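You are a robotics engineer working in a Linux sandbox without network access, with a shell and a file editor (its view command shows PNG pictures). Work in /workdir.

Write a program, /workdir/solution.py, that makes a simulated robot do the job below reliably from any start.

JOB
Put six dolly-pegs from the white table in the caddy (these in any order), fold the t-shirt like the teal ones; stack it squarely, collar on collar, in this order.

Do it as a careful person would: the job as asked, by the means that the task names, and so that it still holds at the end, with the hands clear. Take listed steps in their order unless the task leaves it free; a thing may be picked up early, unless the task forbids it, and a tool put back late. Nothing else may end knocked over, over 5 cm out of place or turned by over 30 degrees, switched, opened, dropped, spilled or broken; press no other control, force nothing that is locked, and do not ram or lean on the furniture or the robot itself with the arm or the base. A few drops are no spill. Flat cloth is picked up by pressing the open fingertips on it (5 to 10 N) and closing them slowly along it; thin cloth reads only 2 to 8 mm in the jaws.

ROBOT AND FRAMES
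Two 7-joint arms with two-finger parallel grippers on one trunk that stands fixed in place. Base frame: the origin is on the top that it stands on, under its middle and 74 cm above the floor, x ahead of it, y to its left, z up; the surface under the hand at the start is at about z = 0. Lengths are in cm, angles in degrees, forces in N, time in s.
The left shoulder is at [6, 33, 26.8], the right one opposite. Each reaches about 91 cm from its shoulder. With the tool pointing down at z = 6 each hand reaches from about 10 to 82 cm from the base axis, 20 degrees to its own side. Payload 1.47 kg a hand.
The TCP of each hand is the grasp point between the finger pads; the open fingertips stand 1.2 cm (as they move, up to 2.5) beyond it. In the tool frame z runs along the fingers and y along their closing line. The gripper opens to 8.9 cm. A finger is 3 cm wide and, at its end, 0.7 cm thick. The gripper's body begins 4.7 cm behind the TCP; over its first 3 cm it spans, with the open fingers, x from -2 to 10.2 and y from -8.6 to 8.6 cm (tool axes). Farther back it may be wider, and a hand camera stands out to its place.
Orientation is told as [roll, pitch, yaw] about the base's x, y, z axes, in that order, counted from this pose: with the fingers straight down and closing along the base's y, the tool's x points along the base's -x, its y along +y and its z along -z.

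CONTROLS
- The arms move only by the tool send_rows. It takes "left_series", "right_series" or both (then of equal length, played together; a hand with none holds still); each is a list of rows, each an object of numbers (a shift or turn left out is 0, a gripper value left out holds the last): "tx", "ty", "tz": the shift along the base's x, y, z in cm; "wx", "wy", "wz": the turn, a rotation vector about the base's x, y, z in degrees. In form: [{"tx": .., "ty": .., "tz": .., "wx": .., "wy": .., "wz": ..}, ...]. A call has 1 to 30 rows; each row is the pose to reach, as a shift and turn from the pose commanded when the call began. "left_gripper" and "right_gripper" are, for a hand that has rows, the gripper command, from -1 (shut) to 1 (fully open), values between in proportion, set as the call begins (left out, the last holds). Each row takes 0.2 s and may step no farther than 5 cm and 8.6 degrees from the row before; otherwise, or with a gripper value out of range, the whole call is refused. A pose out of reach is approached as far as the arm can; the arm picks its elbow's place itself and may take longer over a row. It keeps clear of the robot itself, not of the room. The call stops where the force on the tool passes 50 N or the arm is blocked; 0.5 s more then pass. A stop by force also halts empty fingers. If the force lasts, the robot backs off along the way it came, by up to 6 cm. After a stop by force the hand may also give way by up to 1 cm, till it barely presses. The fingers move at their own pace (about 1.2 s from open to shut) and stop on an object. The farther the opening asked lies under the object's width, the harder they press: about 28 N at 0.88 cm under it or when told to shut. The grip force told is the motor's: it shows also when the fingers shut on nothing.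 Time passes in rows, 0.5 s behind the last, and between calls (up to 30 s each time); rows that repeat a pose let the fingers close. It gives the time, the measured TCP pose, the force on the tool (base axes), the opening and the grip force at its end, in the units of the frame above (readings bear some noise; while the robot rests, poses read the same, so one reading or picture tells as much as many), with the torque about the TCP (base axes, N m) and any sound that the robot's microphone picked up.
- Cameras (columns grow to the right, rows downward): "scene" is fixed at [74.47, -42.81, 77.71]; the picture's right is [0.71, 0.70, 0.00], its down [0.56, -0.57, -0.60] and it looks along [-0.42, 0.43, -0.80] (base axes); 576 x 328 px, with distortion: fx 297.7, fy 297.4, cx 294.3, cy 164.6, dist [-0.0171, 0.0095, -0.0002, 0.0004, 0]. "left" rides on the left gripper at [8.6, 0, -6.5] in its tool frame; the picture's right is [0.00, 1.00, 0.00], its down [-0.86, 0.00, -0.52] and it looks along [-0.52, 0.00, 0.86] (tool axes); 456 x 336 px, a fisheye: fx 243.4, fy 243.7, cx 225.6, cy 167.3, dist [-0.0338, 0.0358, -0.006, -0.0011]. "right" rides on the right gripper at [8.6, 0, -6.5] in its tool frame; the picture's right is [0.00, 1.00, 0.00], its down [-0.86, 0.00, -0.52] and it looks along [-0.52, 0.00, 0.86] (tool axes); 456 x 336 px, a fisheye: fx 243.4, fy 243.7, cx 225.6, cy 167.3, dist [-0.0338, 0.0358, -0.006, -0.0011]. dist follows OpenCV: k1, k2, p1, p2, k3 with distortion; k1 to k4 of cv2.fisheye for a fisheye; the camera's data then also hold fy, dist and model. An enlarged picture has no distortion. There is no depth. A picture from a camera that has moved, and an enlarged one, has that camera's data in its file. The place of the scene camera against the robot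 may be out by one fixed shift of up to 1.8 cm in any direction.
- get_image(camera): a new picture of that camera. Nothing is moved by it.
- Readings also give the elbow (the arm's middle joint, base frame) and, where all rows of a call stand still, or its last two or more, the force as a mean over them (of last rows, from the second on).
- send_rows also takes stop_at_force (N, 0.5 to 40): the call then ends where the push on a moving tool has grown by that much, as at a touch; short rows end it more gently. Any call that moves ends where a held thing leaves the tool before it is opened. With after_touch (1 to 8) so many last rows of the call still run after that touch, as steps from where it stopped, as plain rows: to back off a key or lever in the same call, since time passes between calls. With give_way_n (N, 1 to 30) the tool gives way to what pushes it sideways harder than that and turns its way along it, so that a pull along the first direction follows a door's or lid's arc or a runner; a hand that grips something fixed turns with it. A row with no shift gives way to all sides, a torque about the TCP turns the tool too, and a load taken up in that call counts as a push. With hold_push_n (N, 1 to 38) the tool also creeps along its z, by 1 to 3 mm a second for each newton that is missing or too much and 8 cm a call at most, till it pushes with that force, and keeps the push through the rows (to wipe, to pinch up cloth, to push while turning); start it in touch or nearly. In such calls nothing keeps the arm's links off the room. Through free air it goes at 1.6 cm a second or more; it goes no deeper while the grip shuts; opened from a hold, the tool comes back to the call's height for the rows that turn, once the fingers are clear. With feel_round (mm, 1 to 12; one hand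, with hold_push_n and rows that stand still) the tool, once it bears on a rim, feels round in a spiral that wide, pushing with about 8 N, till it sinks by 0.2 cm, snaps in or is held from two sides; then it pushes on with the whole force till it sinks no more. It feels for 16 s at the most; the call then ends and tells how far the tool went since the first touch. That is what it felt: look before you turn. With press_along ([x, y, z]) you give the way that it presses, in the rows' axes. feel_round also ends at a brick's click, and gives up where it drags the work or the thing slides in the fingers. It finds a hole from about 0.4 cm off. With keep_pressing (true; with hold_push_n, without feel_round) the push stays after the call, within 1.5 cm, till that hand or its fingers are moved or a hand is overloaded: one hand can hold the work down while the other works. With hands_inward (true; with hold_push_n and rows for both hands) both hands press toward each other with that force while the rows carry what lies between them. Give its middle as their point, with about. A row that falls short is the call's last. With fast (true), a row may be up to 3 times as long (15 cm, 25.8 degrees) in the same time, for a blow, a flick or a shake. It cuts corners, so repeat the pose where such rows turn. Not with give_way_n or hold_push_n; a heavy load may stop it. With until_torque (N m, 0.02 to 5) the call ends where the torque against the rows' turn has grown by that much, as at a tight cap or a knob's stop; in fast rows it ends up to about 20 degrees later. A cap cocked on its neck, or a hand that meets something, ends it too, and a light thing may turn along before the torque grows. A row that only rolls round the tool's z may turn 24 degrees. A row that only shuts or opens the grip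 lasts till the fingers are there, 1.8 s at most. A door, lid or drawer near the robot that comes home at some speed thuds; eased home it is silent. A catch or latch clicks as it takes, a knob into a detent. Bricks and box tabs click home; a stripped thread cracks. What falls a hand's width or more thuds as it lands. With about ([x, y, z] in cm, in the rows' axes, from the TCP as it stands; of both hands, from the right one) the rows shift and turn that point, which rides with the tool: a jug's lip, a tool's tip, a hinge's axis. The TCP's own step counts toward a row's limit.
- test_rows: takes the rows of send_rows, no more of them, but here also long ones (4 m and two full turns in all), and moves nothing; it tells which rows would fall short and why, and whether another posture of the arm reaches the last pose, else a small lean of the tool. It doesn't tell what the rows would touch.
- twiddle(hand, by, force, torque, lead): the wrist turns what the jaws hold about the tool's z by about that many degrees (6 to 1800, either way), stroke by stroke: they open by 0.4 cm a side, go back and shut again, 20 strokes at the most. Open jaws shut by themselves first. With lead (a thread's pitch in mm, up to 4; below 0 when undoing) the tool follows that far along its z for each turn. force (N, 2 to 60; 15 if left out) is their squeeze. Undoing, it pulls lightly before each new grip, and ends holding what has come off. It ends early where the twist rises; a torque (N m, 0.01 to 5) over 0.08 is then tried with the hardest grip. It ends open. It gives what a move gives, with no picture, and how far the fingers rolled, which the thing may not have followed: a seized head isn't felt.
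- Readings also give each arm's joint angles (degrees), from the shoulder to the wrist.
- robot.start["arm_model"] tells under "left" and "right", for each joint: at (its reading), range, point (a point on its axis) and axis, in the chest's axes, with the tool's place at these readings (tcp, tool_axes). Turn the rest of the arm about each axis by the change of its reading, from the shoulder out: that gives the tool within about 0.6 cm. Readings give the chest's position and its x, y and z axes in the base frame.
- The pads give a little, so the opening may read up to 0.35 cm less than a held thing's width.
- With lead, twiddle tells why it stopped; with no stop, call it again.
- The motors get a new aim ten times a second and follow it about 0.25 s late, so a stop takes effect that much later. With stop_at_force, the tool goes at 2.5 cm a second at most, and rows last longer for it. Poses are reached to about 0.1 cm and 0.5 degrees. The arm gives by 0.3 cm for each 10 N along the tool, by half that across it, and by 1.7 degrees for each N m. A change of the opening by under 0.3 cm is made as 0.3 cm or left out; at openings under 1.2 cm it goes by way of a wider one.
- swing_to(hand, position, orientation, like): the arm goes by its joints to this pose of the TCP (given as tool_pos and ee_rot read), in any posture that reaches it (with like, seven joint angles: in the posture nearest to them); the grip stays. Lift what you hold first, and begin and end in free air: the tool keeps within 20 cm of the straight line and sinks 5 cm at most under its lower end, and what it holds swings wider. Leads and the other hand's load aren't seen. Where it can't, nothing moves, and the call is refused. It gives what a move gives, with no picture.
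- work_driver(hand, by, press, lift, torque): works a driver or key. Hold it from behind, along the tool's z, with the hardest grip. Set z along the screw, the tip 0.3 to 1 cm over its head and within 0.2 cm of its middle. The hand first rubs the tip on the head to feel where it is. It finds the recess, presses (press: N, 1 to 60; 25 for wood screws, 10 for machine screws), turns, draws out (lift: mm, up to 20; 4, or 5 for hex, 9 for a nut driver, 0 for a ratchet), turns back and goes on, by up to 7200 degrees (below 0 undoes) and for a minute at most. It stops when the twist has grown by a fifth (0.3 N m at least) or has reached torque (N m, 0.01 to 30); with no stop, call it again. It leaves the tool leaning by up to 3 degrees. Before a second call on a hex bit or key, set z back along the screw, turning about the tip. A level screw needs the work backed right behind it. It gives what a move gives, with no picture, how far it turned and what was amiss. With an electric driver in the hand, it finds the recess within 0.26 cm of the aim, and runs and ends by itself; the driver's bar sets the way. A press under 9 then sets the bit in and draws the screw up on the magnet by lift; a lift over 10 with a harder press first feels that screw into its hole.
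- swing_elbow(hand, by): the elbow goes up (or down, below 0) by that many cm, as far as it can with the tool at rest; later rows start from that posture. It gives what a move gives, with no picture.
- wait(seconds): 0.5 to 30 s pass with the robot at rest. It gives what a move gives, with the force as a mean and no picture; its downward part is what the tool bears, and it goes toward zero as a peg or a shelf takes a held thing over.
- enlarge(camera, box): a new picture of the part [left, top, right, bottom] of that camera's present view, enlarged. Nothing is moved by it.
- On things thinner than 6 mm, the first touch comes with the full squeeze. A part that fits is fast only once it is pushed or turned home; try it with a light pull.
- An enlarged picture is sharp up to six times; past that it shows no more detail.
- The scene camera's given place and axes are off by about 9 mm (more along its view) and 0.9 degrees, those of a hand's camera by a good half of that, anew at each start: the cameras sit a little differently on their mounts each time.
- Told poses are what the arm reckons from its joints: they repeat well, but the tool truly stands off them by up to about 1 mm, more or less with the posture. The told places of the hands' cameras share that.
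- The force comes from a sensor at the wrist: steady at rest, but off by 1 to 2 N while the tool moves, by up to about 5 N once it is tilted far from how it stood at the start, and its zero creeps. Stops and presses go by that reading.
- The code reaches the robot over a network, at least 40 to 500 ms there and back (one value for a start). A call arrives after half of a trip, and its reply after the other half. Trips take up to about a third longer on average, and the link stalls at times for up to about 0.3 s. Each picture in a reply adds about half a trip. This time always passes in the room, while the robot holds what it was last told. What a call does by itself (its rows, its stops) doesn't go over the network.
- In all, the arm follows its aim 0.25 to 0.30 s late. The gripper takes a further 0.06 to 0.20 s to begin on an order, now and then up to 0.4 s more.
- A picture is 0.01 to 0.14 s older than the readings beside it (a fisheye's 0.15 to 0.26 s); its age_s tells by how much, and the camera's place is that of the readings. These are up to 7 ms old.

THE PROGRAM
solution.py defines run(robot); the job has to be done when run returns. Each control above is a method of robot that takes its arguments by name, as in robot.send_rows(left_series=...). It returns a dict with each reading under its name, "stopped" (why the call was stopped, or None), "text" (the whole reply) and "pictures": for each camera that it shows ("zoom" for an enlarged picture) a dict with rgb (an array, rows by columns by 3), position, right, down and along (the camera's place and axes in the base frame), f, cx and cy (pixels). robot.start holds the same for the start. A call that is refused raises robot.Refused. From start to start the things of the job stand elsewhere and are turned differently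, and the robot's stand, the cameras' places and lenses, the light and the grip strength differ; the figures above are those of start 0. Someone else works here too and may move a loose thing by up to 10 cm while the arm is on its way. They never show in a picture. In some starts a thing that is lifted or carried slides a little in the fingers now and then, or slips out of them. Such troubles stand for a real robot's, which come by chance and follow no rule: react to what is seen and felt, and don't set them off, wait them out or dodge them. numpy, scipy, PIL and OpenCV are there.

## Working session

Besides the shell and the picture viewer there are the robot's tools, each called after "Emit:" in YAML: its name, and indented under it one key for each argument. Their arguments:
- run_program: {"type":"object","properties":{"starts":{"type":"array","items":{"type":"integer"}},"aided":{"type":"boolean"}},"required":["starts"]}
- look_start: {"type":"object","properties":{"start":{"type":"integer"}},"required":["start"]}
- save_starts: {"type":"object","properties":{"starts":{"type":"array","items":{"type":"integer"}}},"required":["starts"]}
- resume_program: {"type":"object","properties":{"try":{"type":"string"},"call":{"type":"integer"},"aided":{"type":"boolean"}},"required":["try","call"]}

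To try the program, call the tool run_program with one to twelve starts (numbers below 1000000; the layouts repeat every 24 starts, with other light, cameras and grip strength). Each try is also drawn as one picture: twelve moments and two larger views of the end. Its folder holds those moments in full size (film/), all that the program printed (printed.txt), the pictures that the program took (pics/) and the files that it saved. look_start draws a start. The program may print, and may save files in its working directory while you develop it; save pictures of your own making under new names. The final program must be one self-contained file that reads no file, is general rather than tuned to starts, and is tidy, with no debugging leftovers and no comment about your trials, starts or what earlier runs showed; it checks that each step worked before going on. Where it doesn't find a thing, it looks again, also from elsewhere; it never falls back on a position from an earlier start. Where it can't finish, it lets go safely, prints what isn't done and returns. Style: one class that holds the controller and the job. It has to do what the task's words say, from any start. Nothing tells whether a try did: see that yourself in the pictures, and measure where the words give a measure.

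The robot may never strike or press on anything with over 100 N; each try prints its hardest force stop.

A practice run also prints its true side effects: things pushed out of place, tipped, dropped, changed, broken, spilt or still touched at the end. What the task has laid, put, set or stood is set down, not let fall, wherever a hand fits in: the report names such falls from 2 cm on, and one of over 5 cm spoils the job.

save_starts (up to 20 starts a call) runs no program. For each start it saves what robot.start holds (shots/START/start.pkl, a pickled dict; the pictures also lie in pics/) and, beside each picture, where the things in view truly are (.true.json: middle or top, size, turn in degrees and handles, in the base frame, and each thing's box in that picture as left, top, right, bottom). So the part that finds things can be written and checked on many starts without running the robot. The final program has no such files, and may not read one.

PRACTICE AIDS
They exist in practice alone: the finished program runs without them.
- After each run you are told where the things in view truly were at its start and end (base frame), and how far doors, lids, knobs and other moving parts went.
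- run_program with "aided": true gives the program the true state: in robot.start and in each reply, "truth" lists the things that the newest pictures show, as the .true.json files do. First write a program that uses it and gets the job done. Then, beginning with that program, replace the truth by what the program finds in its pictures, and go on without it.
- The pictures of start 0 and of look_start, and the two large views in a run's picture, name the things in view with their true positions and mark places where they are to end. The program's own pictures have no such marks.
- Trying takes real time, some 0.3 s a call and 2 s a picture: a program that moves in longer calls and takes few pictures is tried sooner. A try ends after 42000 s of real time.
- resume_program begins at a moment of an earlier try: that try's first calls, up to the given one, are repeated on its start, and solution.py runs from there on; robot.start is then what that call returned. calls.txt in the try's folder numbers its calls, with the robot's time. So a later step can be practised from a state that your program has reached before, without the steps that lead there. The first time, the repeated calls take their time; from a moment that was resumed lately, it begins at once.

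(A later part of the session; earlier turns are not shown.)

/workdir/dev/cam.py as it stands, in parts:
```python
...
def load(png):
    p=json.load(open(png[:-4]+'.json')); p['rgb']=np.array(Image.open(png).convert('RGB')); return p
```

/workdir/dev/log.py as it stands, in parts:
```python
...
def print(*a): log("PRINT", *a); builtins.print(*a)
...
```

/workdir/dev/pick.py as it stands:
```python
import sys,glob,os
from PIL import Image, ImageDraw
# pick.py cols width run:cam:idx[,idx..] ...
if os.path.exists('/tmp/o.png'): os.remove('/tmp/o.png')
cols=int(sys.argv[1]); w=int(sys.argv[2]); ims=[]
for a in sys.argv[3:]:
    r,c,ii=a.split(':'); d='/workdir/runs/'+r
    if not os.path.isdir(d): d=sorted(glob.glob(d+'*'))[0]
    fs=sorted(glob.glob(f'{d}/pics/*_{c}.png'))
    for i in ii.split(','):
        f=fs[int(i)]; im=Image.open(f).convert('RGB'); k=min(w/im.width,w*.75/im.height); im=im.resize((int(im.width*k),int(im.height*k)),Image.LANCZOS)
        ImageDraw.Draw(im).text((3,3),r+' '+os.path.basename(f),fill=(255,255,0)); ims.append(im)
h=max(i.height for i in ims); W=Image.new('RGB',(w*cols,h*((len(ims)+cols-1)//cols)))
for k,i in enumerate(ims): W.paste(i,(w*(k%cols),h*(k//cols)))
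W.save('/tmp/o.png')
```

View /tmp/o.png

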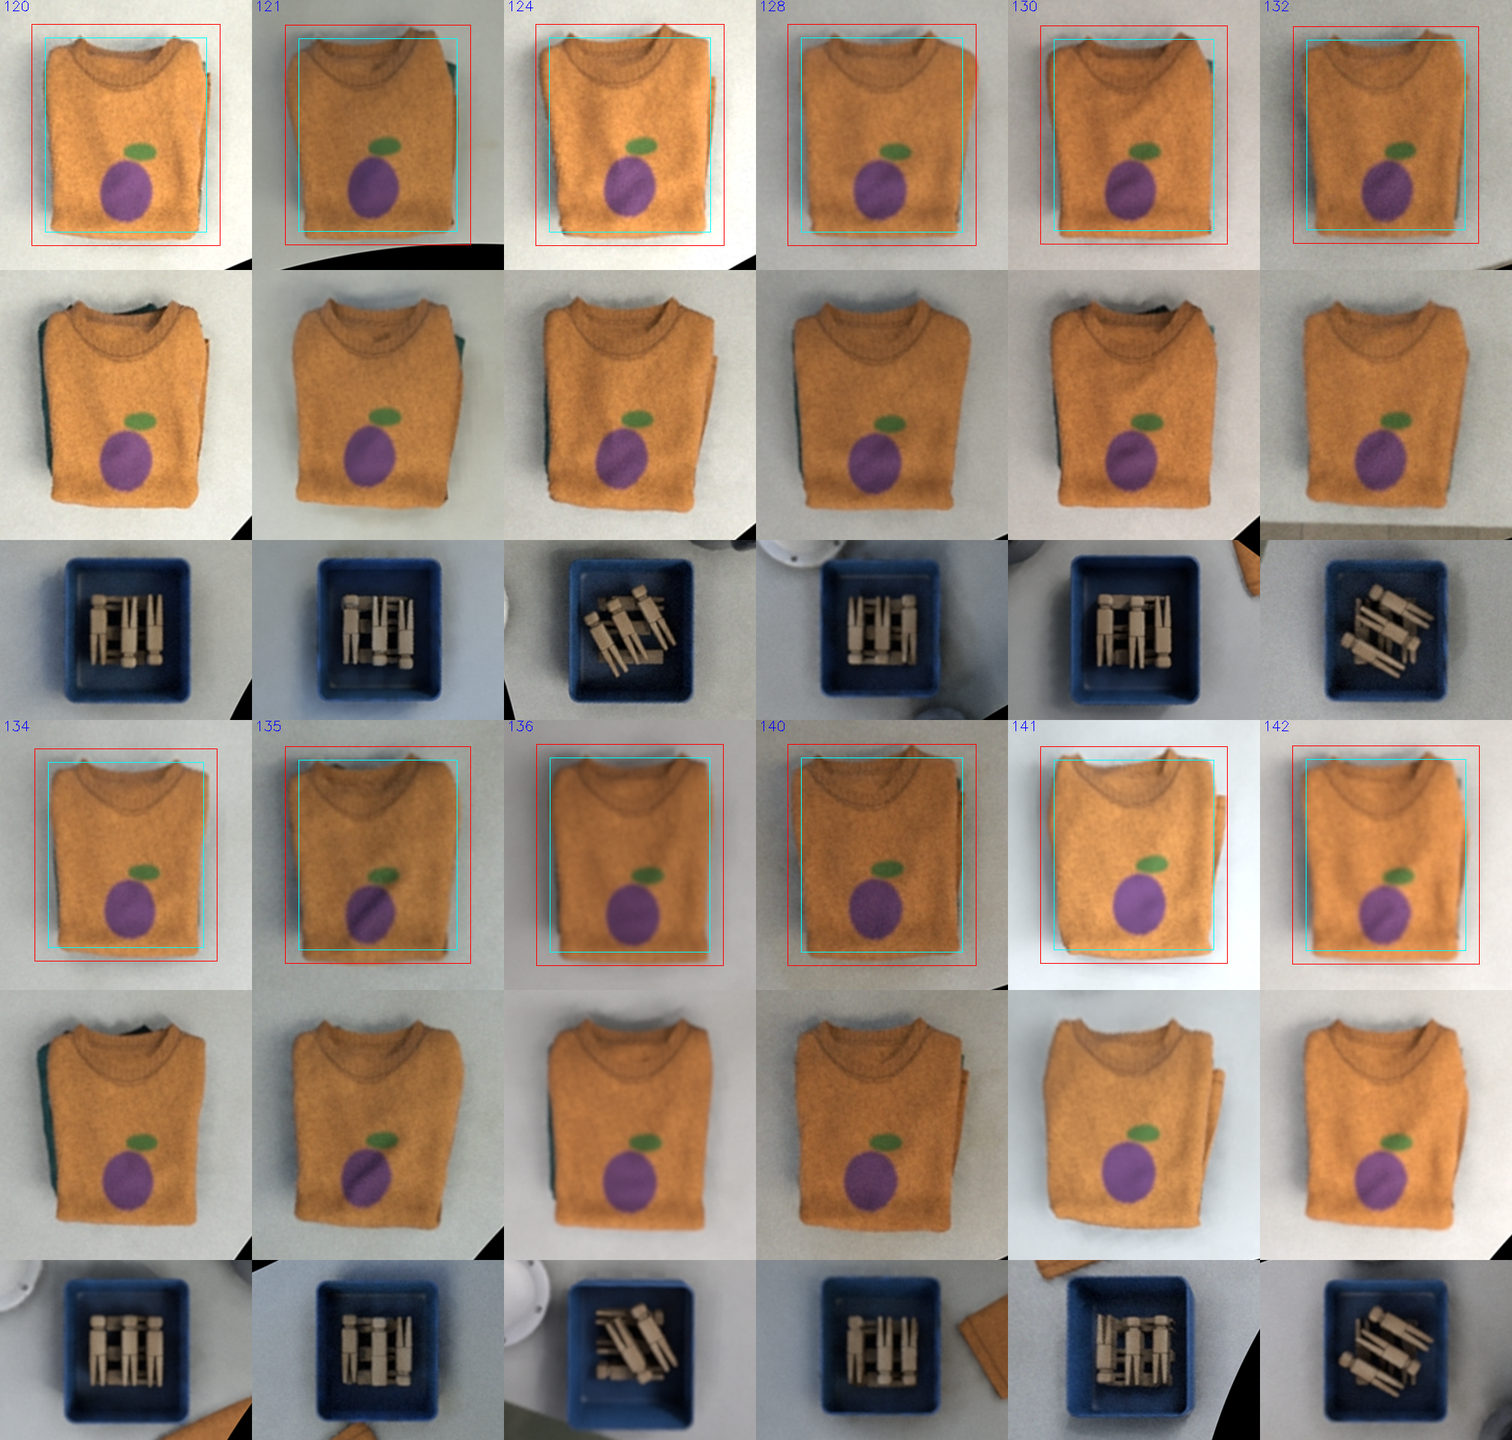

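```bash
cd /workdir; python3 - <<'E'
import json,glob,numpy as np
for s in range(24):
    th={}
    for f in glob.glob(f'shots/{s}/pics/*.true.json'):
        for t in json.load(open(f))['things']:
            if 'teal' in t['name']: th[tuple(t.get('centre',[0]))]=t
    T=sorted(th.values(),key=lambda t:t['centre'][2])
    if s==0: print(T)
    if len(T)==2:
        a=np.radians(T[1]['yaw']-90); d=np.subtract(T[1]['centre'],T[0]['centre'])[:2]
        print(s,'top-bottom along %.1f across %.1f turn %d'%(d@[np.cos(a),np.sin(a)],d@[-np.sin(a),np.cos(a)],T[1]['yaw']-T[0]['yaw']))
R={120:([45.5,62,34.8,63.8],[43.9,61.9,79],[42.6,61.7,82]),121:([37.9,57.4,28.1,51],[36.7,57,115],[36.1,56.1,117]),124:([52.8,59.9,41.1,61.4],[51.7,59.9,75],[50.3,59.7,77]),128:([37.3,63.7,26.6,59.4],[36.1,62.6,108],[35.3,61.3,108]),130:([37.6,63.7,26.5,63.1],[36.1,63.5,93],[34.8,61.8,96]),132:([58.5,54.7,47.4,54.6],[57.4,54.7,88],[56.4,54.4,88]),134:([33.9,62.6,22.5,62.8],[32.2,62.2,89],[30.8,60.7,93]),135:([46.7,57,35.7,59.8],[45.4,57.2,69],[44.6,57.4,70]),136:([47,60.3,36.3,56.4],[45.7,59.6,110],[45.2,58.5,110]),140:([50.1,58.5,38.3,56.8],[48.7,58.5,89],[47.3,57.3,91]),141:([33.7,36.4,22,37.7],[32.3,36.5,77],[31,36.7,79]),142:([48,62.4,36.8,64.7],[46.6,62.6,76],[45.4,63,78])}
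for s,(o,t,b) in R.items():
    a=np.radians(t[2]-90); M=np.array([[np.cos(a),np.sin(a)],[-np.sin(a),np.cos(a)]])
    print(s,s%24,'top-bottom',(M@np.subtract(t,b)[:2]).round(1),t[2]-b[2],'orange-top',(M@(np.array(o[:2])-t[:2])).round(1),'neck-top',(M@(np.array(o[2:])-t[:2])).round(1))
E
python3 dev/pick.py 3 600 035_start134:left:-7,-6,-5,-4,-3,-2,-1 035_start130:left:-2,-1
```

```text
[]
120 0 top-bottom [1.2 0.4] -3 orange-top [1.6 0.4] neck-top [-9.3  0.1]
121 1 top-bottom [0.9 0.6] -2 orange-top [ 1.3 -0.1] neck-top [-10.3  -1.8]
124 4 top-bottom [1.3 0.6] -2 orange-top [1.1 0.3] neck-top [-10.6  -1.3]
128 8 top-bottom [1.2 1. ] 0 orange-top [1.5 0.7] neck-top [-10.   -0.1]
130 10 top-bottom [1.4 1.6] -3 orange-top [1.5 0.1] neck-top [-9.6  0.1]
132 12 top-bottom [1.  0.3] 0 orange-top [1.1 0. ] neck-top [-10.   -0.4]
134 14 top-bottom [1.4 1.5] -4 orange-top [1.7 0.4] neck-top [-9.7  0.4]
135 15 top-bottom [0.8 0.1] -1 orange-top [1.3 0.3] neck-top [-10.  -1.]
136 16 top-bottom [0.8 0.9] 0 orange-top [1.5 0.2] neck-top [-9.9  0.2]
140 20 top-bottom [1.4 1.2] -2 orange-top [1.4 0. ] neck-top [-10.4  -1.9]
141 21 top-bottom [1.3 0.1] -2 orange-top [1.4 0.2] neck-top [-10.3  -1.1]
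142 22 top-bottom [ 1.3 -0.1] -2 orange-top [1.4 0.1] neck-top [-10.   -0.3]
```

View /tmp/o.png

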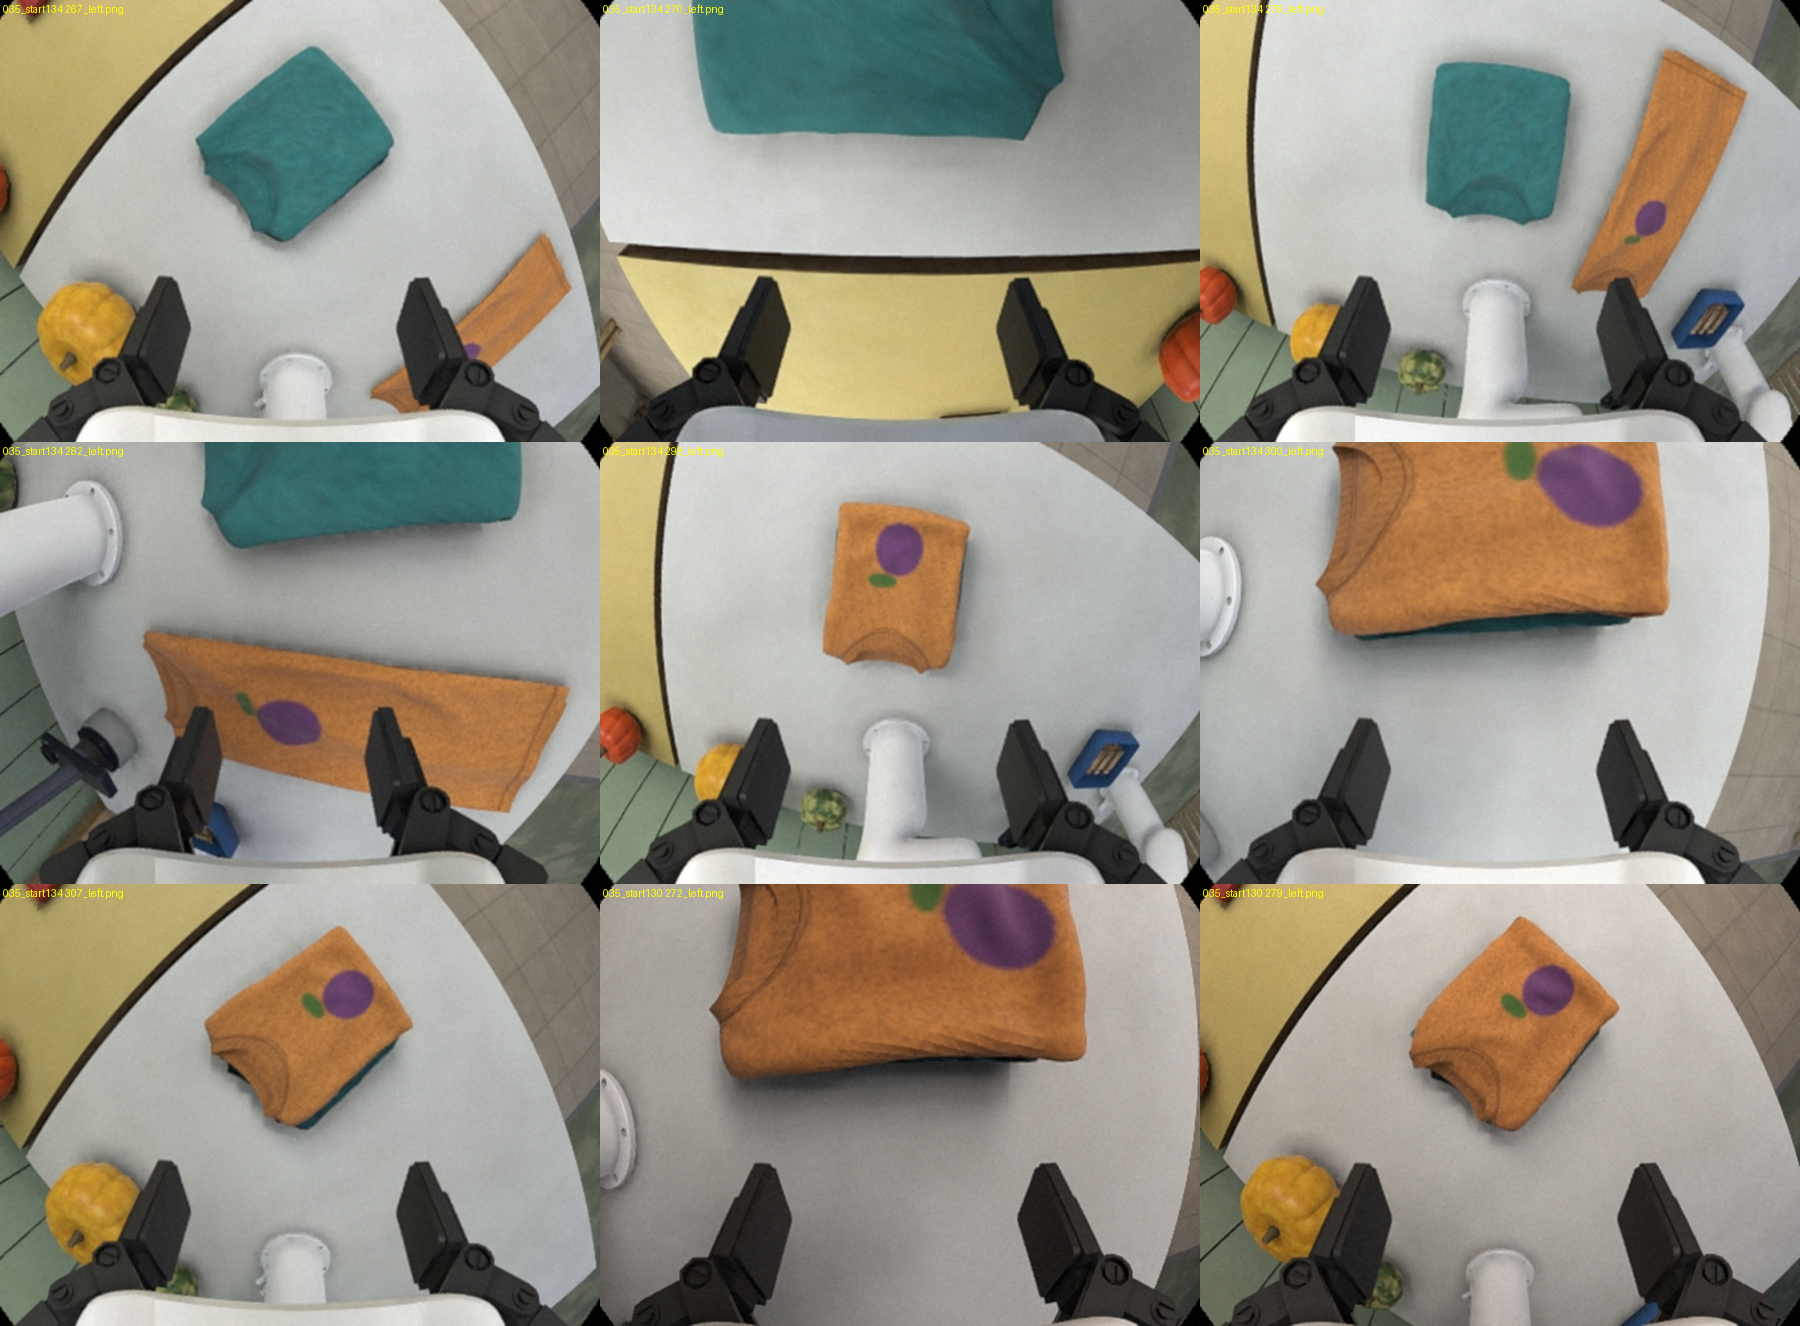

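```bash
cd /workdir; python3 - <<'E'
import json,glob,numpy as np,pickle
first=True
for s in range(24):
    th={}
    for f in glob.glob(f'shots/{s}/pics/*.true.json'):
        for t in json.load(open(f))['things']:
            if 'teal' in t['name']: th[tuple(t.get('centre',[0]))]=t
    for d in glob.glob(f'/workdir/runs/*_start{s}/data.pkl'):
        for t in pickle.load(open(d,'rb'))[0]:
            if 'teal' in t['name']: th[tuple(t.get('centre',[0]))]=t
    T=sorted(th.values(),key=lambda t:t['centre'][2])
    if T and first: print(T); first=False
    print(s,[(t['centre'],t['yaw'],t.get('size')) for t in T])
E
grep -l "teal" runs/*/log.txt | head -20; ls pics start0/pics
```

```text
[{'name': 'folded teal t-shirt', 'centre': [43.0, 63.0, 1.0], 'size': [18.9, 22.9, 2.1], 'yaw': 82.0, 'tilt': 0, 'foot_top_z': [-0.2, 2.2]}, {'name': 'folded teal t-shirt', 'centre': [44.0, 62.9, 3.1], 'size': [18.9, 22.9, 2.1], 'yaw': 85.0, 'tilt': 0, 'foot_top_z': [2.1, 4.2]}]
0 [([43.0, 63.0, 1.0], 82.0, [18.9, 22.9, 2.1]), ([44.0, 62.9, 3.1], 85.0, [18.9, 22.9, 2.1])]
1 [([36.3, 58.2, 1.0], 112.0, [18.9, 22.9, 2.1]), ([37.0, 58.8, 3.1], 115.0, [18.9, 22.9, 2.1])]
2 [([41.8, 62.4, 1.0], 94.0, [18.9, 22.9, 2.1]), ([43.0, 63.3, 3.1], 97.0, [18.9, 22.9, 2.1])]
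3 [([46.8, 63.9, 1.0], 120.0, [18.9, 22.9, 2.1]), ([47.3, 64.4, 3.1], 123.0, [18.9, 22.9, 2.1])]
4 [([51.8, 60.1, 1.0], 72.0, [18.9, 22.9, 2.1]), ([52.7, 60.1, 3.1], 75.0, [18.9, 22.9, 2.1])]
5 [([48.7, 62.7, 1.0], 120.0, [18.9, 22.9, 2.1]), ([49.2, 63.3, 3.1], 123.0, [18.9, 22.9, 2.1])]
6 [([36.8, 62.6, 1.0], 75.0, [18.9, 22.9, 2.1]), ([37.8, 62.5, 3.1], 78.0, [18.9, 22.9, 2.1])]
7 []
8 [([35.8, 62.9, 1.0], 106.0, [18.9, 22.9, 2.1]), ([36.7, 64.0, 3.1], 108.0, [18.9, 22.9, 2.1])]
9 []
10 []
11 []
12 [([56.0, 55.2, 1.0], 90.0, [18.9, 22.9, 2.1]), ([57.0, 55.7, 3.1], 92.0, [18.9, 22.9, 2.1])]
13 [([53.6, 63.7, 1.0], 80.0, [18.9, 22.9, 2.1]), ([54.6, 63.3, 3.1], 83.0, [18.9, 22.9, 2.1])]
14 []
15 []
16 []
17 [([37.1, 34.0, 1.0], 60.0, [18.9, 22.9, 2.1]), ([37.9, 34.4, 3.1], 63.0, [18.9, 22.9, 2.1])]
18 []
19 []
20 []
21 [([30.5, 37.6, 1.0], 75.0, [18.9, 22.9, 2.1]), ([31.5, 37.5, 3.1], 77.0, [18.9, 22.9, 2.1])]
22 []
23 []
runs/007_start10/log.txt
runs/007_start15/log.txt
runs/007_start16/log.txt
runs/007_start20/log.txt
runs/007_start5/log.txt
runs/007_start6/log.txt
runs/008_start0/log.txt
runs/008_start10/log.txt
runs/008_start11/log.txt
runs/008_start15/log.txt
runs/008_start16/log.txt
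runs/008_start20/log.txt
runs/008_start5/log.txt
runs/008_start6/log.txt
runs/009_start0/log.txt
runs/009_start10/log.txt
runs/009_start11/log.txt
runs/009_start15/log.txt
runs/009_start16/log.txt
runs/009_start20/log.txt
pics:

start0/pics:
000_left.json
000_left.png
000_right.json
000_right.png
000_scene.json
000_scene.png
```

```bash
cd /workdir && md5sum solution.py dev/clean_035.py && wc -l solution.py && ls runs | tail -15
```

```text
8a46b7ed341ccc6fd351ddae17bcc033  solution.py
8a46b7ed341ccc6fd351ddae17bcc033  dev/clean_035.py
1096 solution.py
032_start93
033_start93
034_start93
035_start120
035_start121
035_start124
035_start128
035_start130
035_start132
035_start134
035_start135
035_start136
035_start140
035_start141
035_start142
```

Emit:
run_program:
  starts: [122,123,125,126,127,129,131,133,137,138,139,143]

```text
start 122: the program ran to its end; ended at 451 s after 257 calls; force stops 0; side effects: none; picture: runs/036_start122/film.png
truly, at the start (base frame, cm): dolly-peg middle [52.5, 1.1, 0.8], turned 5.0 degrees; caddy top [39.7, -10.0, 0.4], turned 96.0 degrees; dolly-peg middle [59.4, -29.0, 0.8], turned -96.0 degrees; dolly-peg middle [21.6, -20.9, 0.8], turned -63.0 degrees; dolly-peg middle [56.1, -24.4, 0.8], turned 93.0 degrees; dolly-peg middle [18.6, -28.1, 0.8], turned -129.0 degrees; dolly-peg middle [53.9, -8.0, 0.8], turned -106.0 degrees; small orange t-shirt middle [40.4, 24.0, 0.2], its own corners (two of the hem, then the upper outer ends) [[63.5, 7.3, 0.2], [63.6, 40.6, 0.2], [28.9, 49.2, 0.3], [28.9, -1.2, 0.3]], the middle of its top edge [20.1, 24.0, 0.2], 100% lying open; caddy middle [39.7, -10.0, 2.5], turned 96.0 degrees
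truly, at the end (base frame, cm): dolly-peg middle [40.1, -10.3, 1.2], turned -85.0 degrees; caddy top [39.7, -10.0, 0.4], turned 96.0 degrees; dolly-peg middle [39.6, -7.1, 1.2], turned 96.0 degrees; dolly-peg middle [40.2, -13.2, 1.2], turned 96.0 degrees; dolly-peg middle [40.0, -10.2, 2.8], turned -176.0 degrees; dolly-peg middle [36.7, -10.4, 2.8], turned -175.0 degrees; dolly-peg middle [42.8, -9.8, 2.8], turned -175.0 degrees; small orange t-shirt middle [45.4, 63.0, 5.4], its own corners (two of the hem, then the upper outer ends) [[36.7, 58.0, 5.7], [35.8, 65.2, 5.0], [40.9, 58.8, 5.0], [40.4, 68.8, 6.5]], the middle of its top edge [33.9, 61.6, 4.3], 27% lying open; folded teal t-shirt middle [43.9, 62.3, 3.1], turned 96.0 degrees; folded teal t-shirt middle [42.8, 60.6, 1.0], turned 95.0 degrees

start 123: the program ran to its end; ended at 512 s after 227 calls; force stops 0; side effects: none; picture: runs/036_start123/film.png
truly, at the start (base frame, cm): dolly-peg middle [8.3, -23.1, 0.8], turned -136.0 degrees; caddy top [24.9, -8.3, 0.4], turned 170.0 degrees; dolly-peg middle [53.5, -20.6, 0.8], turned -109.0 degrees; dolly-peg middle [45.9, -2.8, 0.8], turned 120.0 degrees; dolly-peg middle [43.3, -24.4, 0.8], turned -82.0 degrees; dolly-peg middle [33.2, -32.9, 0.8], turned 170.0 degrees; dolly-peg middle [55.8, -30.5, 0.8], turned -104.0 degrees; small orange t-shirt middle [45.4, 24.0, 0.2], its own corners (two of the hem, then the upper outer ends) [[68.5, 7.3, 0.2], [68.5, 40.6, 0.2], [33.9, 49.2, 0.3], [33.9, -1.2, 0.3]], the middle of its top edge [25.1, 24.0, 0.2], 100% lying open; caddy middle [24.9, -8.3, 2.5], turned 170.0 degrees
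truly, at the end (base frame, cm): dolly-peg middle [25.2, -8.2, 1.2], turned -10.0 degrees; caddy top [24.9, -8.3, 0.4], turned 170.0 degrees; dolly-peg middle [21.9, -7.8, 1.2], turned -11.0 degrees; dolly-peg middle [27.9, -8.9, 1.2], turned -11.0 degrees; dolly-peg middle [24.9, -8.1, 2.8], turned -100.0 degrees; dolly-peg middle [24.4, -11.4, 2.8], turned -100.0 degrees; dolly-peg middle [25.4, -5.4, 2.8], turned -100.0 degrees; small orange t-shirt middle [48.1, 63.8, 5.4], its own corners (two of the hem, then the upper outer ends) [[42.6, 55.6, 5.4], [39.6, 59.4, 4.8], [46.1, 56.9, 5.2], [40.6, 66.7, 6.1]], the middle of its top edge [38.6, 57.5, 4.3], 27% lying open; folded teal t-shirt middle [47.1, 62.9, 3.1], turned 124.0 degrees; folded teal t-shirt middle [46.8, 62.5, 1.0], turned 125.0 degrees

start 125: the program ran to its end; ended at 490 s after 228 calls; force stops 0; side effects: none; picture: runs/036_start125/film.png
truly, at the start (base frame, cm): dolly-peg middle [10.7, 1.3, 0.8], turned 99.0 degrees; caddy top [43.7, -31.2, 0.4], turned 162.0 degrees; dolly-peg middle [47.8, -8.4, 0.8], turned -87.0 degrees; dolly-peg middle [39.3, -15.8, 0.8], turned 91.0 degrees; dolly-peg middle [50.6, -13.9, 0.8], turned 123.0 degrees; dolly-peg middle [57.4, -23.5, 0.8], turned 168.0 degrees; dolly-peg middle [19.2, -23.8, 0.8], turned 147.0 degrees; small orange t-shirt middle [40.4, 24.0, 0.2], its own corners (two of the hem, then the upper outer ends) [[63.5, 7.3, 0.2], [63.5, 40.6, 0.2], [28.9, 49.2, 0.3], [28.9, -1.2, 0.3]], the middle of its top edge [20.1, 24.0, 0.2], 100% lying open; caddy middle [43.7, -31.2, 2.5], turned 162.0 degrees
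truly, at the end (base frame, cm): dolly-peg middle [44.2, -31.5, 1.2], turned 162.0 degrees; caddy top [43.7, -31.2, 0.4], turned 162.0 degrees; dolly-peg middle [41.0, -30.2, 1.2], turned -18.0 degrees; dolly-peg middle [46.9, -32.2, 1.2], turned -18.0 degrees; dolly-peg middle [44.0, -31.6, 2.8], turned -107.0 degrees; dolly-peg middle [42.7, -34.0, 2.8], turned 72.0 degrees; dolly-peg middle [44.9, -28.3, 2.8], turned -107.0 degrees; small orange t-shirt middle [49.8, 61.4, 5.6], its own corners (two of the hem, then the upper outer ends) [[45.2, 54.6, 5.5], [40.8, 59.3, 4.8], [48.4, 55.9, 5.2], [45.0, 62.1, 5.4]], the middle of its top edge [40.5, 54.6, 4.3], 27% lying open; folded teal t-shirt middle [48.6, 60.7, 3.1], turned 125.0 degrees; folded teal t-shirt middle [48.6, 59.7, 1.0], turned 126.0 degrees; caddy middle [43.7, -31.2, 2.5], turned 162.0 degrees

start 126: the program ran to its end; ended at 544 s after 387 calls; force stops 0; side effects: none; picture: runs/036_start126/film.png
truly, at the start (base frame, cm): dolly-peg middle [46.3, -32.3, 0.8], turned -93.0 degrees; caddy top [25.1, -29.2, 0.4], turned 94.0 degrees; dolly-peg middle [54.6, -13.1, 0.8], turned -83.0 degrees; dolly-peg middle [22.9, -14.5, 0.8], turned -42.0 degrees; dolly-peg middle [48.3, -23.2, 0.8], turned -134.0 degrees; dolly-peg middle [16.6, -6.0, 0.8], turned 41.0 degrees; dolly-peg middle [10.1, -18.5, 0.8], turned -45.0 degrees; small orange t-shirt middle [38.4, 24.0, 0.2], its own corners (two of the hem, then the upper outer ends) [[61.1, 6.8, 0.2], [62.0, 40.0, 0.2], [27.6, 49.5, 0.3], [26.3, -0.9, 0.3]], the middle of its top edge [18.1, 24.5, 0.2], 100% lying open; caddy middle [25.1, -29.2, 2.5], turned 94.0 degrees
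truly, at the end (base frame, cm): caddy top [25.1, -29.2, 0.4], turned 94.0 degrees; dolly-peg middle [25.0, -26.2, 1.2], turned 94.0 degrees; dolly-peg middle [25.3, -32.4, 1.2], turned 94.0 degrees; dolly-peg middle [25.2, -29.6, 2.8], turned -26.0 degrees; dolly-peg middle [22.2, -27.9, 2.8], turned 154.0 degrees; dolly-peg middle [27.7, -30.7, 2.8], turned -25.0 degrees; small orange t-shirt middle [38.6, 61.1, 5.6], its own corners (two of the hem, then the upper outer ends) [[29.6, 61.3, 5.8], [30.4, 67.3, 5.3], [33.5, 60.8, 5.1], [33.5, 67.0, 6.6]], the middle of its top edge [27.8, 63.3, 4.4], 26% lying open; folded teal t-shirt middle [37.3, 61.5, 3.1], turned 77.0 degrees; folded teal t-shirt middle [36.3, 62.1, 1.0], turned 78.0 degrees; caddy middle [25.1, -29.2, 2.5], turned 94.0 degrees

start 127: the program ran to its end; ended at 523 s after 241 calls; force stops 0; side effects: none; picture: runs/036_start127/film.png
truly, at the start (base frame, cm): dolly-peg middle [52.8, -26.7, 0.8], turned 98.0 degrees; caddy top [14.7, -16.0, 0.4], turned 62.0 degrees; dolly-peg middle [63.3, -31.2, 0.8], turned 105.0 degrees; dolly-peg middle [29.1, -9.2, 0.8], turned -52.0 degrees; dolly-peg middle [46.3, -17.8, 0.8], turned 76.0 degrees; dolly-peg middle [67.2, -6.2, 0.8], turned -166.0 degrees; dolly-peg middle [59.7, -11.7, 0.8], turned -161.0 degrees; small orange t-shirt middle [45.5, 22.8, 0.2], its own corners (two of the hem, then the upper outer ends) [[68.3, 5.6, 0.2], [69.0, 38.9, 0.2], [34.6, 48.3, 0.3], [33.4, -2.2, 0.3]], the middle of its top edge [25.2, 23.3, 0.2], 100% lying open; caddy middle [14.7, -16.0, 2.5], turned 62.0 degrees
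truly, at the end (base frame, cm): dolly-peg middle [14.7, -15.9, 1.2], turned -27.0 degrees; caddy top [14.7, -16.0, 0.4], turned 62.0 degrees; dolly-peg middle [12.4, -14.7, 1.2], turned -28.0 degrees; dolly-peg middle [17.2, -17.2, 1.2], turned -26.0 degrees; dolly-peg middle [14.4, -16.2, 2.8], turned 32.0 degrees; dolly-peg middle [11.9, -17.6, 2.8], turned 32.0 degrees; dolly-peg middle [17.1, -14.3, 2.8], turned -148.0 degrees; small orange t-shirt middle [34.9, 66.4, 5.4], its own corners (two of the hem, then the upper outer ends) [[27.7, 59.4, 4.8], [25.5, 65.7, 5.0], [32.2, 60.2, 5.8], [28.1, 70.7, 6.4]], the middle of its top edge [24.1, 62.5, 4.3], 27% lying open; folded teal t-shirt middle [33.7, 65.6, 3.1], turned 110.0 degrees; folded teal t-shirt middle [33.3, 63.7, 1.0], turned 109.0 degrees

start 129: the program ran to its end; ended at 459 s after 243 calls; force stops 0; side effects: none; picture: runs/036_start129/film.png
truly, at the start (base frame, cm): dolly-peg middle [45.1, -24.7, 0.8], turned 153.0 degrees; caddy top [20.0, -21.4, 0.4], turned -16.0 degrees; dolly-peg middle [33.7, -35.4, 0.8], turned -171.0 degrees; dolly-peg middle [70.9, 8.0, 0.8], turned 11.0 degrees; dolly-peg middle [64.2, -26.4, 0.8], turned 5.0 degrees; dolly-peg middle [66.7, -8.2, 0.8], turned -107.0 degrees; dolly-peg middle [44.3, -39.2, 0.8], turned -127.0 degrees; small orange t-shirt middle [39.1, 19.3, 0.2], its own corners (two of the hem, then the upper outer ends) [[61.4, 1.6, 0.2], [63.0, 34.8, 0.2], [28.9, 45.1, 0.3], [26.4, -5.3, 0.3]], the middle of its top edge [18.8, 20.3, 0.2], 100% lying open; caddy middle [20.0, -21.4, 2.5], turned -16.0 degrees
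truly, at the end (base frame, cm): dolly-peg middle [20.2, -22.0, 1.2], turned 164.0 degrees; caddy top [20.0, -21.4, 0.4], turned -16.0 degrees; dolly-peg middle [16.8, -20.9, 1.2], turned 164.0 degrees; dolly-peg middle [23.0, -22.3, 1.2], turned -16.0 degrees; dolly-peg middle [20.1, -21.2, 2.8], turned -107.0 degrees; dolly-peg middle [18.9, -24.4, 2.8], turned 74.0 degrees; dolly-peg middle [20.8, -18.6, 2.8], turned -107.0 degrees; small orange t-shirt middle [53.3, 61.6, 5.5], its own corners (two of the hem, then the upper outer ends) [[49.4, 54.8, 6.3], [43.7, 59.0, 4.8], [51.7, 55.4, 5.2], [46.7, 64.1, 5.5]], the middle of its top edge [43.8, 55.0, 4.4], 27% lying open; folded teal t-shirt middle [52.3, 60.4, 3.1], turned 121.0 degrees; folded teal t-shirt middle [52.0, 59.5, 1.0], turned 122.0 degrees

start 131: the program ran to its end; ended at 436 s after 236 calls; force stops 0; side effects: none; picture: runs/036_start131/film.png
truly, at the start (base frame, cm): dolly-peg middle [15.0, -19.3, 0.8], turned -9.0 degrees; caddy top [33.0, -22.1, 0.4], turned 93.0 degrees; dolly-peg middle [42.8, -10.3, 0.8], turned 83.0 degrees; dolly-peg middle [55.2, -7.6, 0.8], turned -45.0 degrees; dolly-peg middle [57.7, -24.8, 0.8], turned -136.0 degrees; dolly-peg middle [47.6, -22.6, 0.8], turned 42.0 degrees; dolly-peg middle [29.4, -38.5, 0.8], turned 15.0 degrees; small orange t-shirt middle [45.4, 19.0, 0.2], its own corners (two of the hem, then the upper outer ends) [[68.5, 2.3, 0.2], [68.6, 35.6, 0.2], [33.9, 44.2, 0.3], [33.9, -6.2, 0.3]], the middle of its top edge [25.1, 19.0, 0.2], 100% lying open; caddy middle [33.0, -22.1, 2.5], turned 93.0 degrees
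truly, at the end (base frame, cm): dolly-peg middle [32.9, -22.4, 1.2], turned -87.0 degrees; caddy top [33.0, -22.1, 0.4], turned 93.0 degrees; dolly-peg middle [32.7, -19.0, 1.2], turned 93.0 degrees; dolly-peg middle [33.0, -25.3, 1.2], turned 92.0 degrees; dolly-peg middle [33.1, -22.2, 2.8], turned -27.0 degrees; dolly-peg middle [30.4, -20.7, 2.8], turned -27.0 degrees; dolly-peg middle [35.6, -23.6, 2.8], turned 152.0 degrees; small orange t-shirt middle [43.4, 62.8, 5.6], its own corners (two of the hem, then the upper outer ends) [[35.0, 61.2, 4.8], [35.5, 68.8, 4.8], [38.7, 62.4, 5.6], [39.8, 68.8, 6.0]], the middle of its top edge [32.3, 64.0, 4.3], 25% lying open; folded teal t-shirt middle [41.9, 62.6, 3.1], turned 83.0 degrees; folded teal t-shirt middle [41.0, 63.3, 1.0], turned 83.0 degrees

start 133: the program ran to its end; ended at 470 s after 244 calls; force stops 0; side effects: none; picture: runs/036_start133/film.png
truly, at the start (base frame, cm): dolly-peg middle [22.4, -40.3, 0.8], turned -70.0 degrees; caddy top [34.1, -24.3, 0.4], turned -91.0 degrees; dolly-peg middle [62.5, -32.0, 0.8], turned 86.0 degrees; dolly-peg middle [50.2, -20.2, 0.8], turned 148.0 degrees; dolly-peg middle [20.5, -17.0, 0.8], turned -126.0 degrees; dolly-peg middle [54.2, -32.1, 0.8], turned 163.0 degrees; dolly-peg middle [48.5, -12.1, 0.8], turned -63.0 degrees; small orange t-shirt middle [44.3, 19.0, 0.2], its own corners (two of the hem, then the upper outer ends) [[68.0, 3.2, 0.2], [66.8, 36.5, 0.2], [31.9, 43.8, 0.3], [33.7, -6.7, 0.3]], the middle of its top edge [24.0, 18.2, 0.2], 100% lying open; caddy middle [34.1, -24.3, 2.5], turned -91.0 degrees
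truly, at the end (base frame, cm): dolly-peg middle [34.4, -24.0, 1.2], turned -91.0 degrees; caddy top [34.1, -24.3, 0.4], turned -91.0 degrees; dolly-peg middle [34.1, -27.5, 1.2], turned 89.0 degrees; dolly-peg middle [34.3, -21.2, 1.2], turned 89.0 degrees; dolly-peg middle [33.6, -24.5, 2.8], turned 150.0 degrees; dolly-peg middle [36.7, -26.0, 2.8], turned 148.0 degrees; dolly-peg middle [31.5, -22.8, 2.8], turned -30.0 degrees; small orange t-shirt middle [54.9, 61.6, 5.4], its own corners (two of the hem, then the upper outer ends) [[46.4, 62.2, 5.2], [46.3, 65.9, 5.1], [49.0, 61.1, 5.2], [49.9, 67.7, 6.2]], the middle of its top edge [44.3, 63.9, 4.3], 26% lying open; folded teal t-shirt middle [53.9, 61.8, 3.1], turned 75.0 degrees; folded teal t-shirt middle [52.7, 61.2, 1.0], turned 78.0 degrees; caddy middle [34.1, -24.3, 2.5], turned -91.0 degrees

start 137: the program ran to its end; ended at 515 s after 277 calls; force stops 0; side effects: none; picture: runs/036_start137/film.png
truly, at the start (base frame, cm): dolly-peg middle [48.1, -42.3, 0.8], turned 134.0 degrees; caddy top [8.9, -57.4, 0.4], turned 55.0 degrees; dolly-peg middle [33.9, -60.4, 0.8], turned -143.0 degrees; dolly-peg middle [37.1, -48.6, 0.8], turned -134.0 degrees; dolly-peg middle [21.7, -58.9, 0.8], turned 180.0 degrees; dolly-peg middle [45.2, -60.6, 0.8], turned 41.0 degrees; dolly-peg middle [25.1, -46.5, 0.8], turned 157.0 degrees; small orange t-shirt middle [29.0, -6.2, 0.2], its own corners (two of the hem, then the upper outer ends) [[52.0, -23.1, 0.2], [52.3, 10.2, 0.2], [17.8, 19.2, 0.3], [17.2, -31.3, 0.3]], the middle of its top edge [8.7, -6.0, 0.2], 100% lying open; caddy middle [8.9, -57.4, 2.5], turned 55.0 degrees; folded teal t-shirt middle [37.9, 34.4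, 3.1], turned 63.0 degrees; folded teal t-shirt middle [37.1, 34.0, 1.0], turned 60.0 degrees
truly, at the end (base frame, cm): dolly-peg middle [8.8, -57.9, 1.2], turned -126.0 degrees; caddy top [8.9, -57.5, 0.4], turned 55.0 degrees; dolly-peg middle [7.2, -60.2, 1.2], turned -124.0 degrees; dolly-peg middle [10.6, -55.0, 1.2], turned -125.0 degrees; dolly-peg middle [8.8, -57.4, 2.8], turned 145.0 degrees; dolly-peg middle [11.5, -59.4, 2.8], turned -35.0 degrees; dolly-peg middle [6.5, -55.9, 2.8], turned 145.0 degrees; small orange t-shirt middle [39.1, 33.8, 5.6], its own corners (two of the hem, then the upper outer ends) [[29.3, 33.2, 5.0], [33.3, 37.4, 6.1], [31.9, 31.7, 6.8], [36.1, 38.5, 5.6]], the middle of its top edge [29.1, 38.6, 4.3], 27% lying open; folded teal t-shirt middle [38.0, 34.4, 3.1], turned 63.0 degrees; folded teal t-shirt middle [37.1, 34.0, 1.0], turned 60.0 degrees; caddy middle [8.9, -57.5, 2.5], turned 55.0 degrees

start 138: the program ran to its end; ended at 462 s after 259 calls; force stops 0; side effects: none; picture: runs/036_start138/film.png
truly, at the start (base frame, cm): dolly-peg middle [62.0, -45.2, 0.8], turned 65.0 degrees; caddy top [9.2, -15.4, 0.4], turned -159.0 degrees; dolly-peg middle [42.7, -21.3, 0.8], turned -50.0 degrees; dolly-peg middle [46.6, -28.8, 0.8], turned 96.0 degrees; dolly-peg middle [47.5, -37.9, 0.8], turned 111.0 degrees; dolly-peg middle [58.9, -26.4, 0.8], turned -165.0 degrees; dolly-peg middle [61.6, -36.2, 0.8], turned 74.0 degrees; small orange t-shirt middle [39.2, 11.4, 0.2], its own corners (two of the hem, then the upper outer ends) [[62.2, -5.5, 0.2], [62.5, 27.8, 0.2], [27.9, 36.7, 0.3], [27.5, -13.7, 0.3]], the middle of its top edge [18.9, 11.6, 0.2], 100% lying open
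truly, at the end (base frame, cm): caddy top [9.1, -15.3, 0.4], turned -159.0 degrees; dolly-peg middle [9.8, -17.9, 1.2], turned -69.0 degrees; dolly-peg middle [8.6, -15.5, 2.8], turned 21.0 degrees; dolly-peg middle [6.0, -16.6, 2.8], turned 21.0 degrees; dolly-peg middle [11.6, -14.2, 2.8], turned -159.0 degrees; small orange t-shirt middle [52.6, 51.4, 5.6], its own corners (two of the hem, then the upper outer ends) [[46.6, 48.4, 5.9], [43.3, 52.1, 4.7], [48.9, 47.7, 5.2], [46.3, 56.3, 6.7]], the middle of its top edge [41.2, 49.6, 4.3], 27% lying open; folded teal t-shirt middle [51.2, 50.9, 3.1], turned 100.0 degrees; folded teal t-shirt middle [50.3, 49.0, 1.0], turned 102.0 degrees

start 139: the program ran to its end; ended at 541 s after 253 calls; force stops 0; side effects: none; picture: runs/036_start139/film.png
truly, at the start (base frame, cm): dolly-peg middle [46.5, -21.4, 0.8], turned -13.0 degrees; caddy top [3.1, -14.3, 0.4], turned 175.0 degrees; dolly-peg middle [59.1, -26.2, 0.8], turned -172.0 degrees; dolly-peg middle [47.8, -31.0, 0.8], turned 26.0 degrees; dolly-peg middle [19.3, -36.3, 0.8], turned -76.0 degrees; dolly-peg middle [34.2, -23.7, 0.8], turned 57.0 degrees; dolly-peg middle [19.0, -11.3, 0.8], turned 57.0 degrees; small orange t-shirt middle [38.7, 20.5, 0.2], its own corners (two of the hem, then the upper outer ends) [[58.7, 0.2, 0.2], [64.3, 33.0, 0.2], [31.6, 47.3, 0.3], [23.2, -2.4, 0.2]], the middle of its top edge [18.7, 23.9, 0.2], 100% lying open
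truly, at the end (base frame, cm): dolly-peg middle [2.5, -14.0, 1.2], turned -5.0 degrees; caddy top [3.1, -14.3, 0.4], turned 175.0 degrees; dolly-peg middle [2.9, -14.1, 2.8], turned -125.0 degrees; dolly-peg middle [1.3, -16.7, 2.8], turned 55.0 degrees; dolly-peg middle [5.0, -11.3, 2.8], turned 58.0 degrees; small orange t-shirt middle [28.4, 64.9, 5.4], its own corners (two of the hem, then the upper outer ends) [[20.5, 59.1, 5.1], [18.6, 65.3, 4.8], [23.7, 60.1, 5.1], [21.5, 69.1, 6.2]], the middle of its top edge [17.3, 61.5, 4.3], 27% lying open; folded teal t-shirt middle [27.0, 63.9, 3.1], turned 107.0 degrees; folded teal t-shirt middle [26.6, 62.0, 1.0], turned 110.0 degrees

start 143: the program ran to its end; ended at 444 s after 248 calls; force stops 0; side effects: none; picture: runs/036_start143/film.png
truly, at the start (base frame, cm): dolly-peg middle [49.5, -32.0, 0.8], turned 75.0 degrees; caddy top [8.6, -16.4, 0.4], turned -98.0 degrees; dolly-peg middle [30.9, -15.4, 0.8], turned 19.0 degrees; dolly-peg middle [26.3, -24.6, 0.8], turned -36.0 degrees; dolly-peg middle [34.7, -27.7, 0.8], turned 78.0 degrees; dolly-peg middle [54.0, -8.5, 0.8], turned 91.0 degrees; dolly-peg middle [45.2, -22.5, 0.8], turned -173.0 degrees; small orange t-shirt middle [35.0, 17.3, 0.2], its own corners (two of the hem, then the upper outer ends) [[59.2, 2.1, 0.2], [57.0, 35.4, 0.2], [21.9, 41.7, 0.3], [25.2, -8.7, 0.3]], the middle of its top edge [14.7, 15.9, 0.2], 100% lying open; caddy middle [8.6, -16.4, 2.5], turned -98.0 degrees
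truly, at the end (base frame, cm): dolly-peg middle [8.3, -16.3, 1.2], turned -7.0 degrees; dolly-peg middle [11.0, -16.7, 1.2], turned -7.0 degrees; dolly-peg middle [8.4, -16.4, 2.8], turned -128.0 degrees; dolly-peg middle [6.7, -18.8, 2.8], turned 53.0 degrees; dolly-peg middle [10.3, -14.2, 2.8], turned 52.0 degrees; small orange t-shirt middle [40.6, 61.0, 5.5], its own corners (two of the hem, then the upper outer ends) [[31.6, 53.5, 4.6], [31.5, 64.6, 4.8], [36.0, 58.9, 4.7], [35.9, 65.6, 5.5]], the middle of its top edge [29.2, 60.8, 4.3], 27% lying open; folded teal t-shirt middle [39.0, 61.6, 3.1], turned 91.0 degrees; folded teal t-shirt middle [37.7, 60.5, 1.0], turned 91.0 degrees
```

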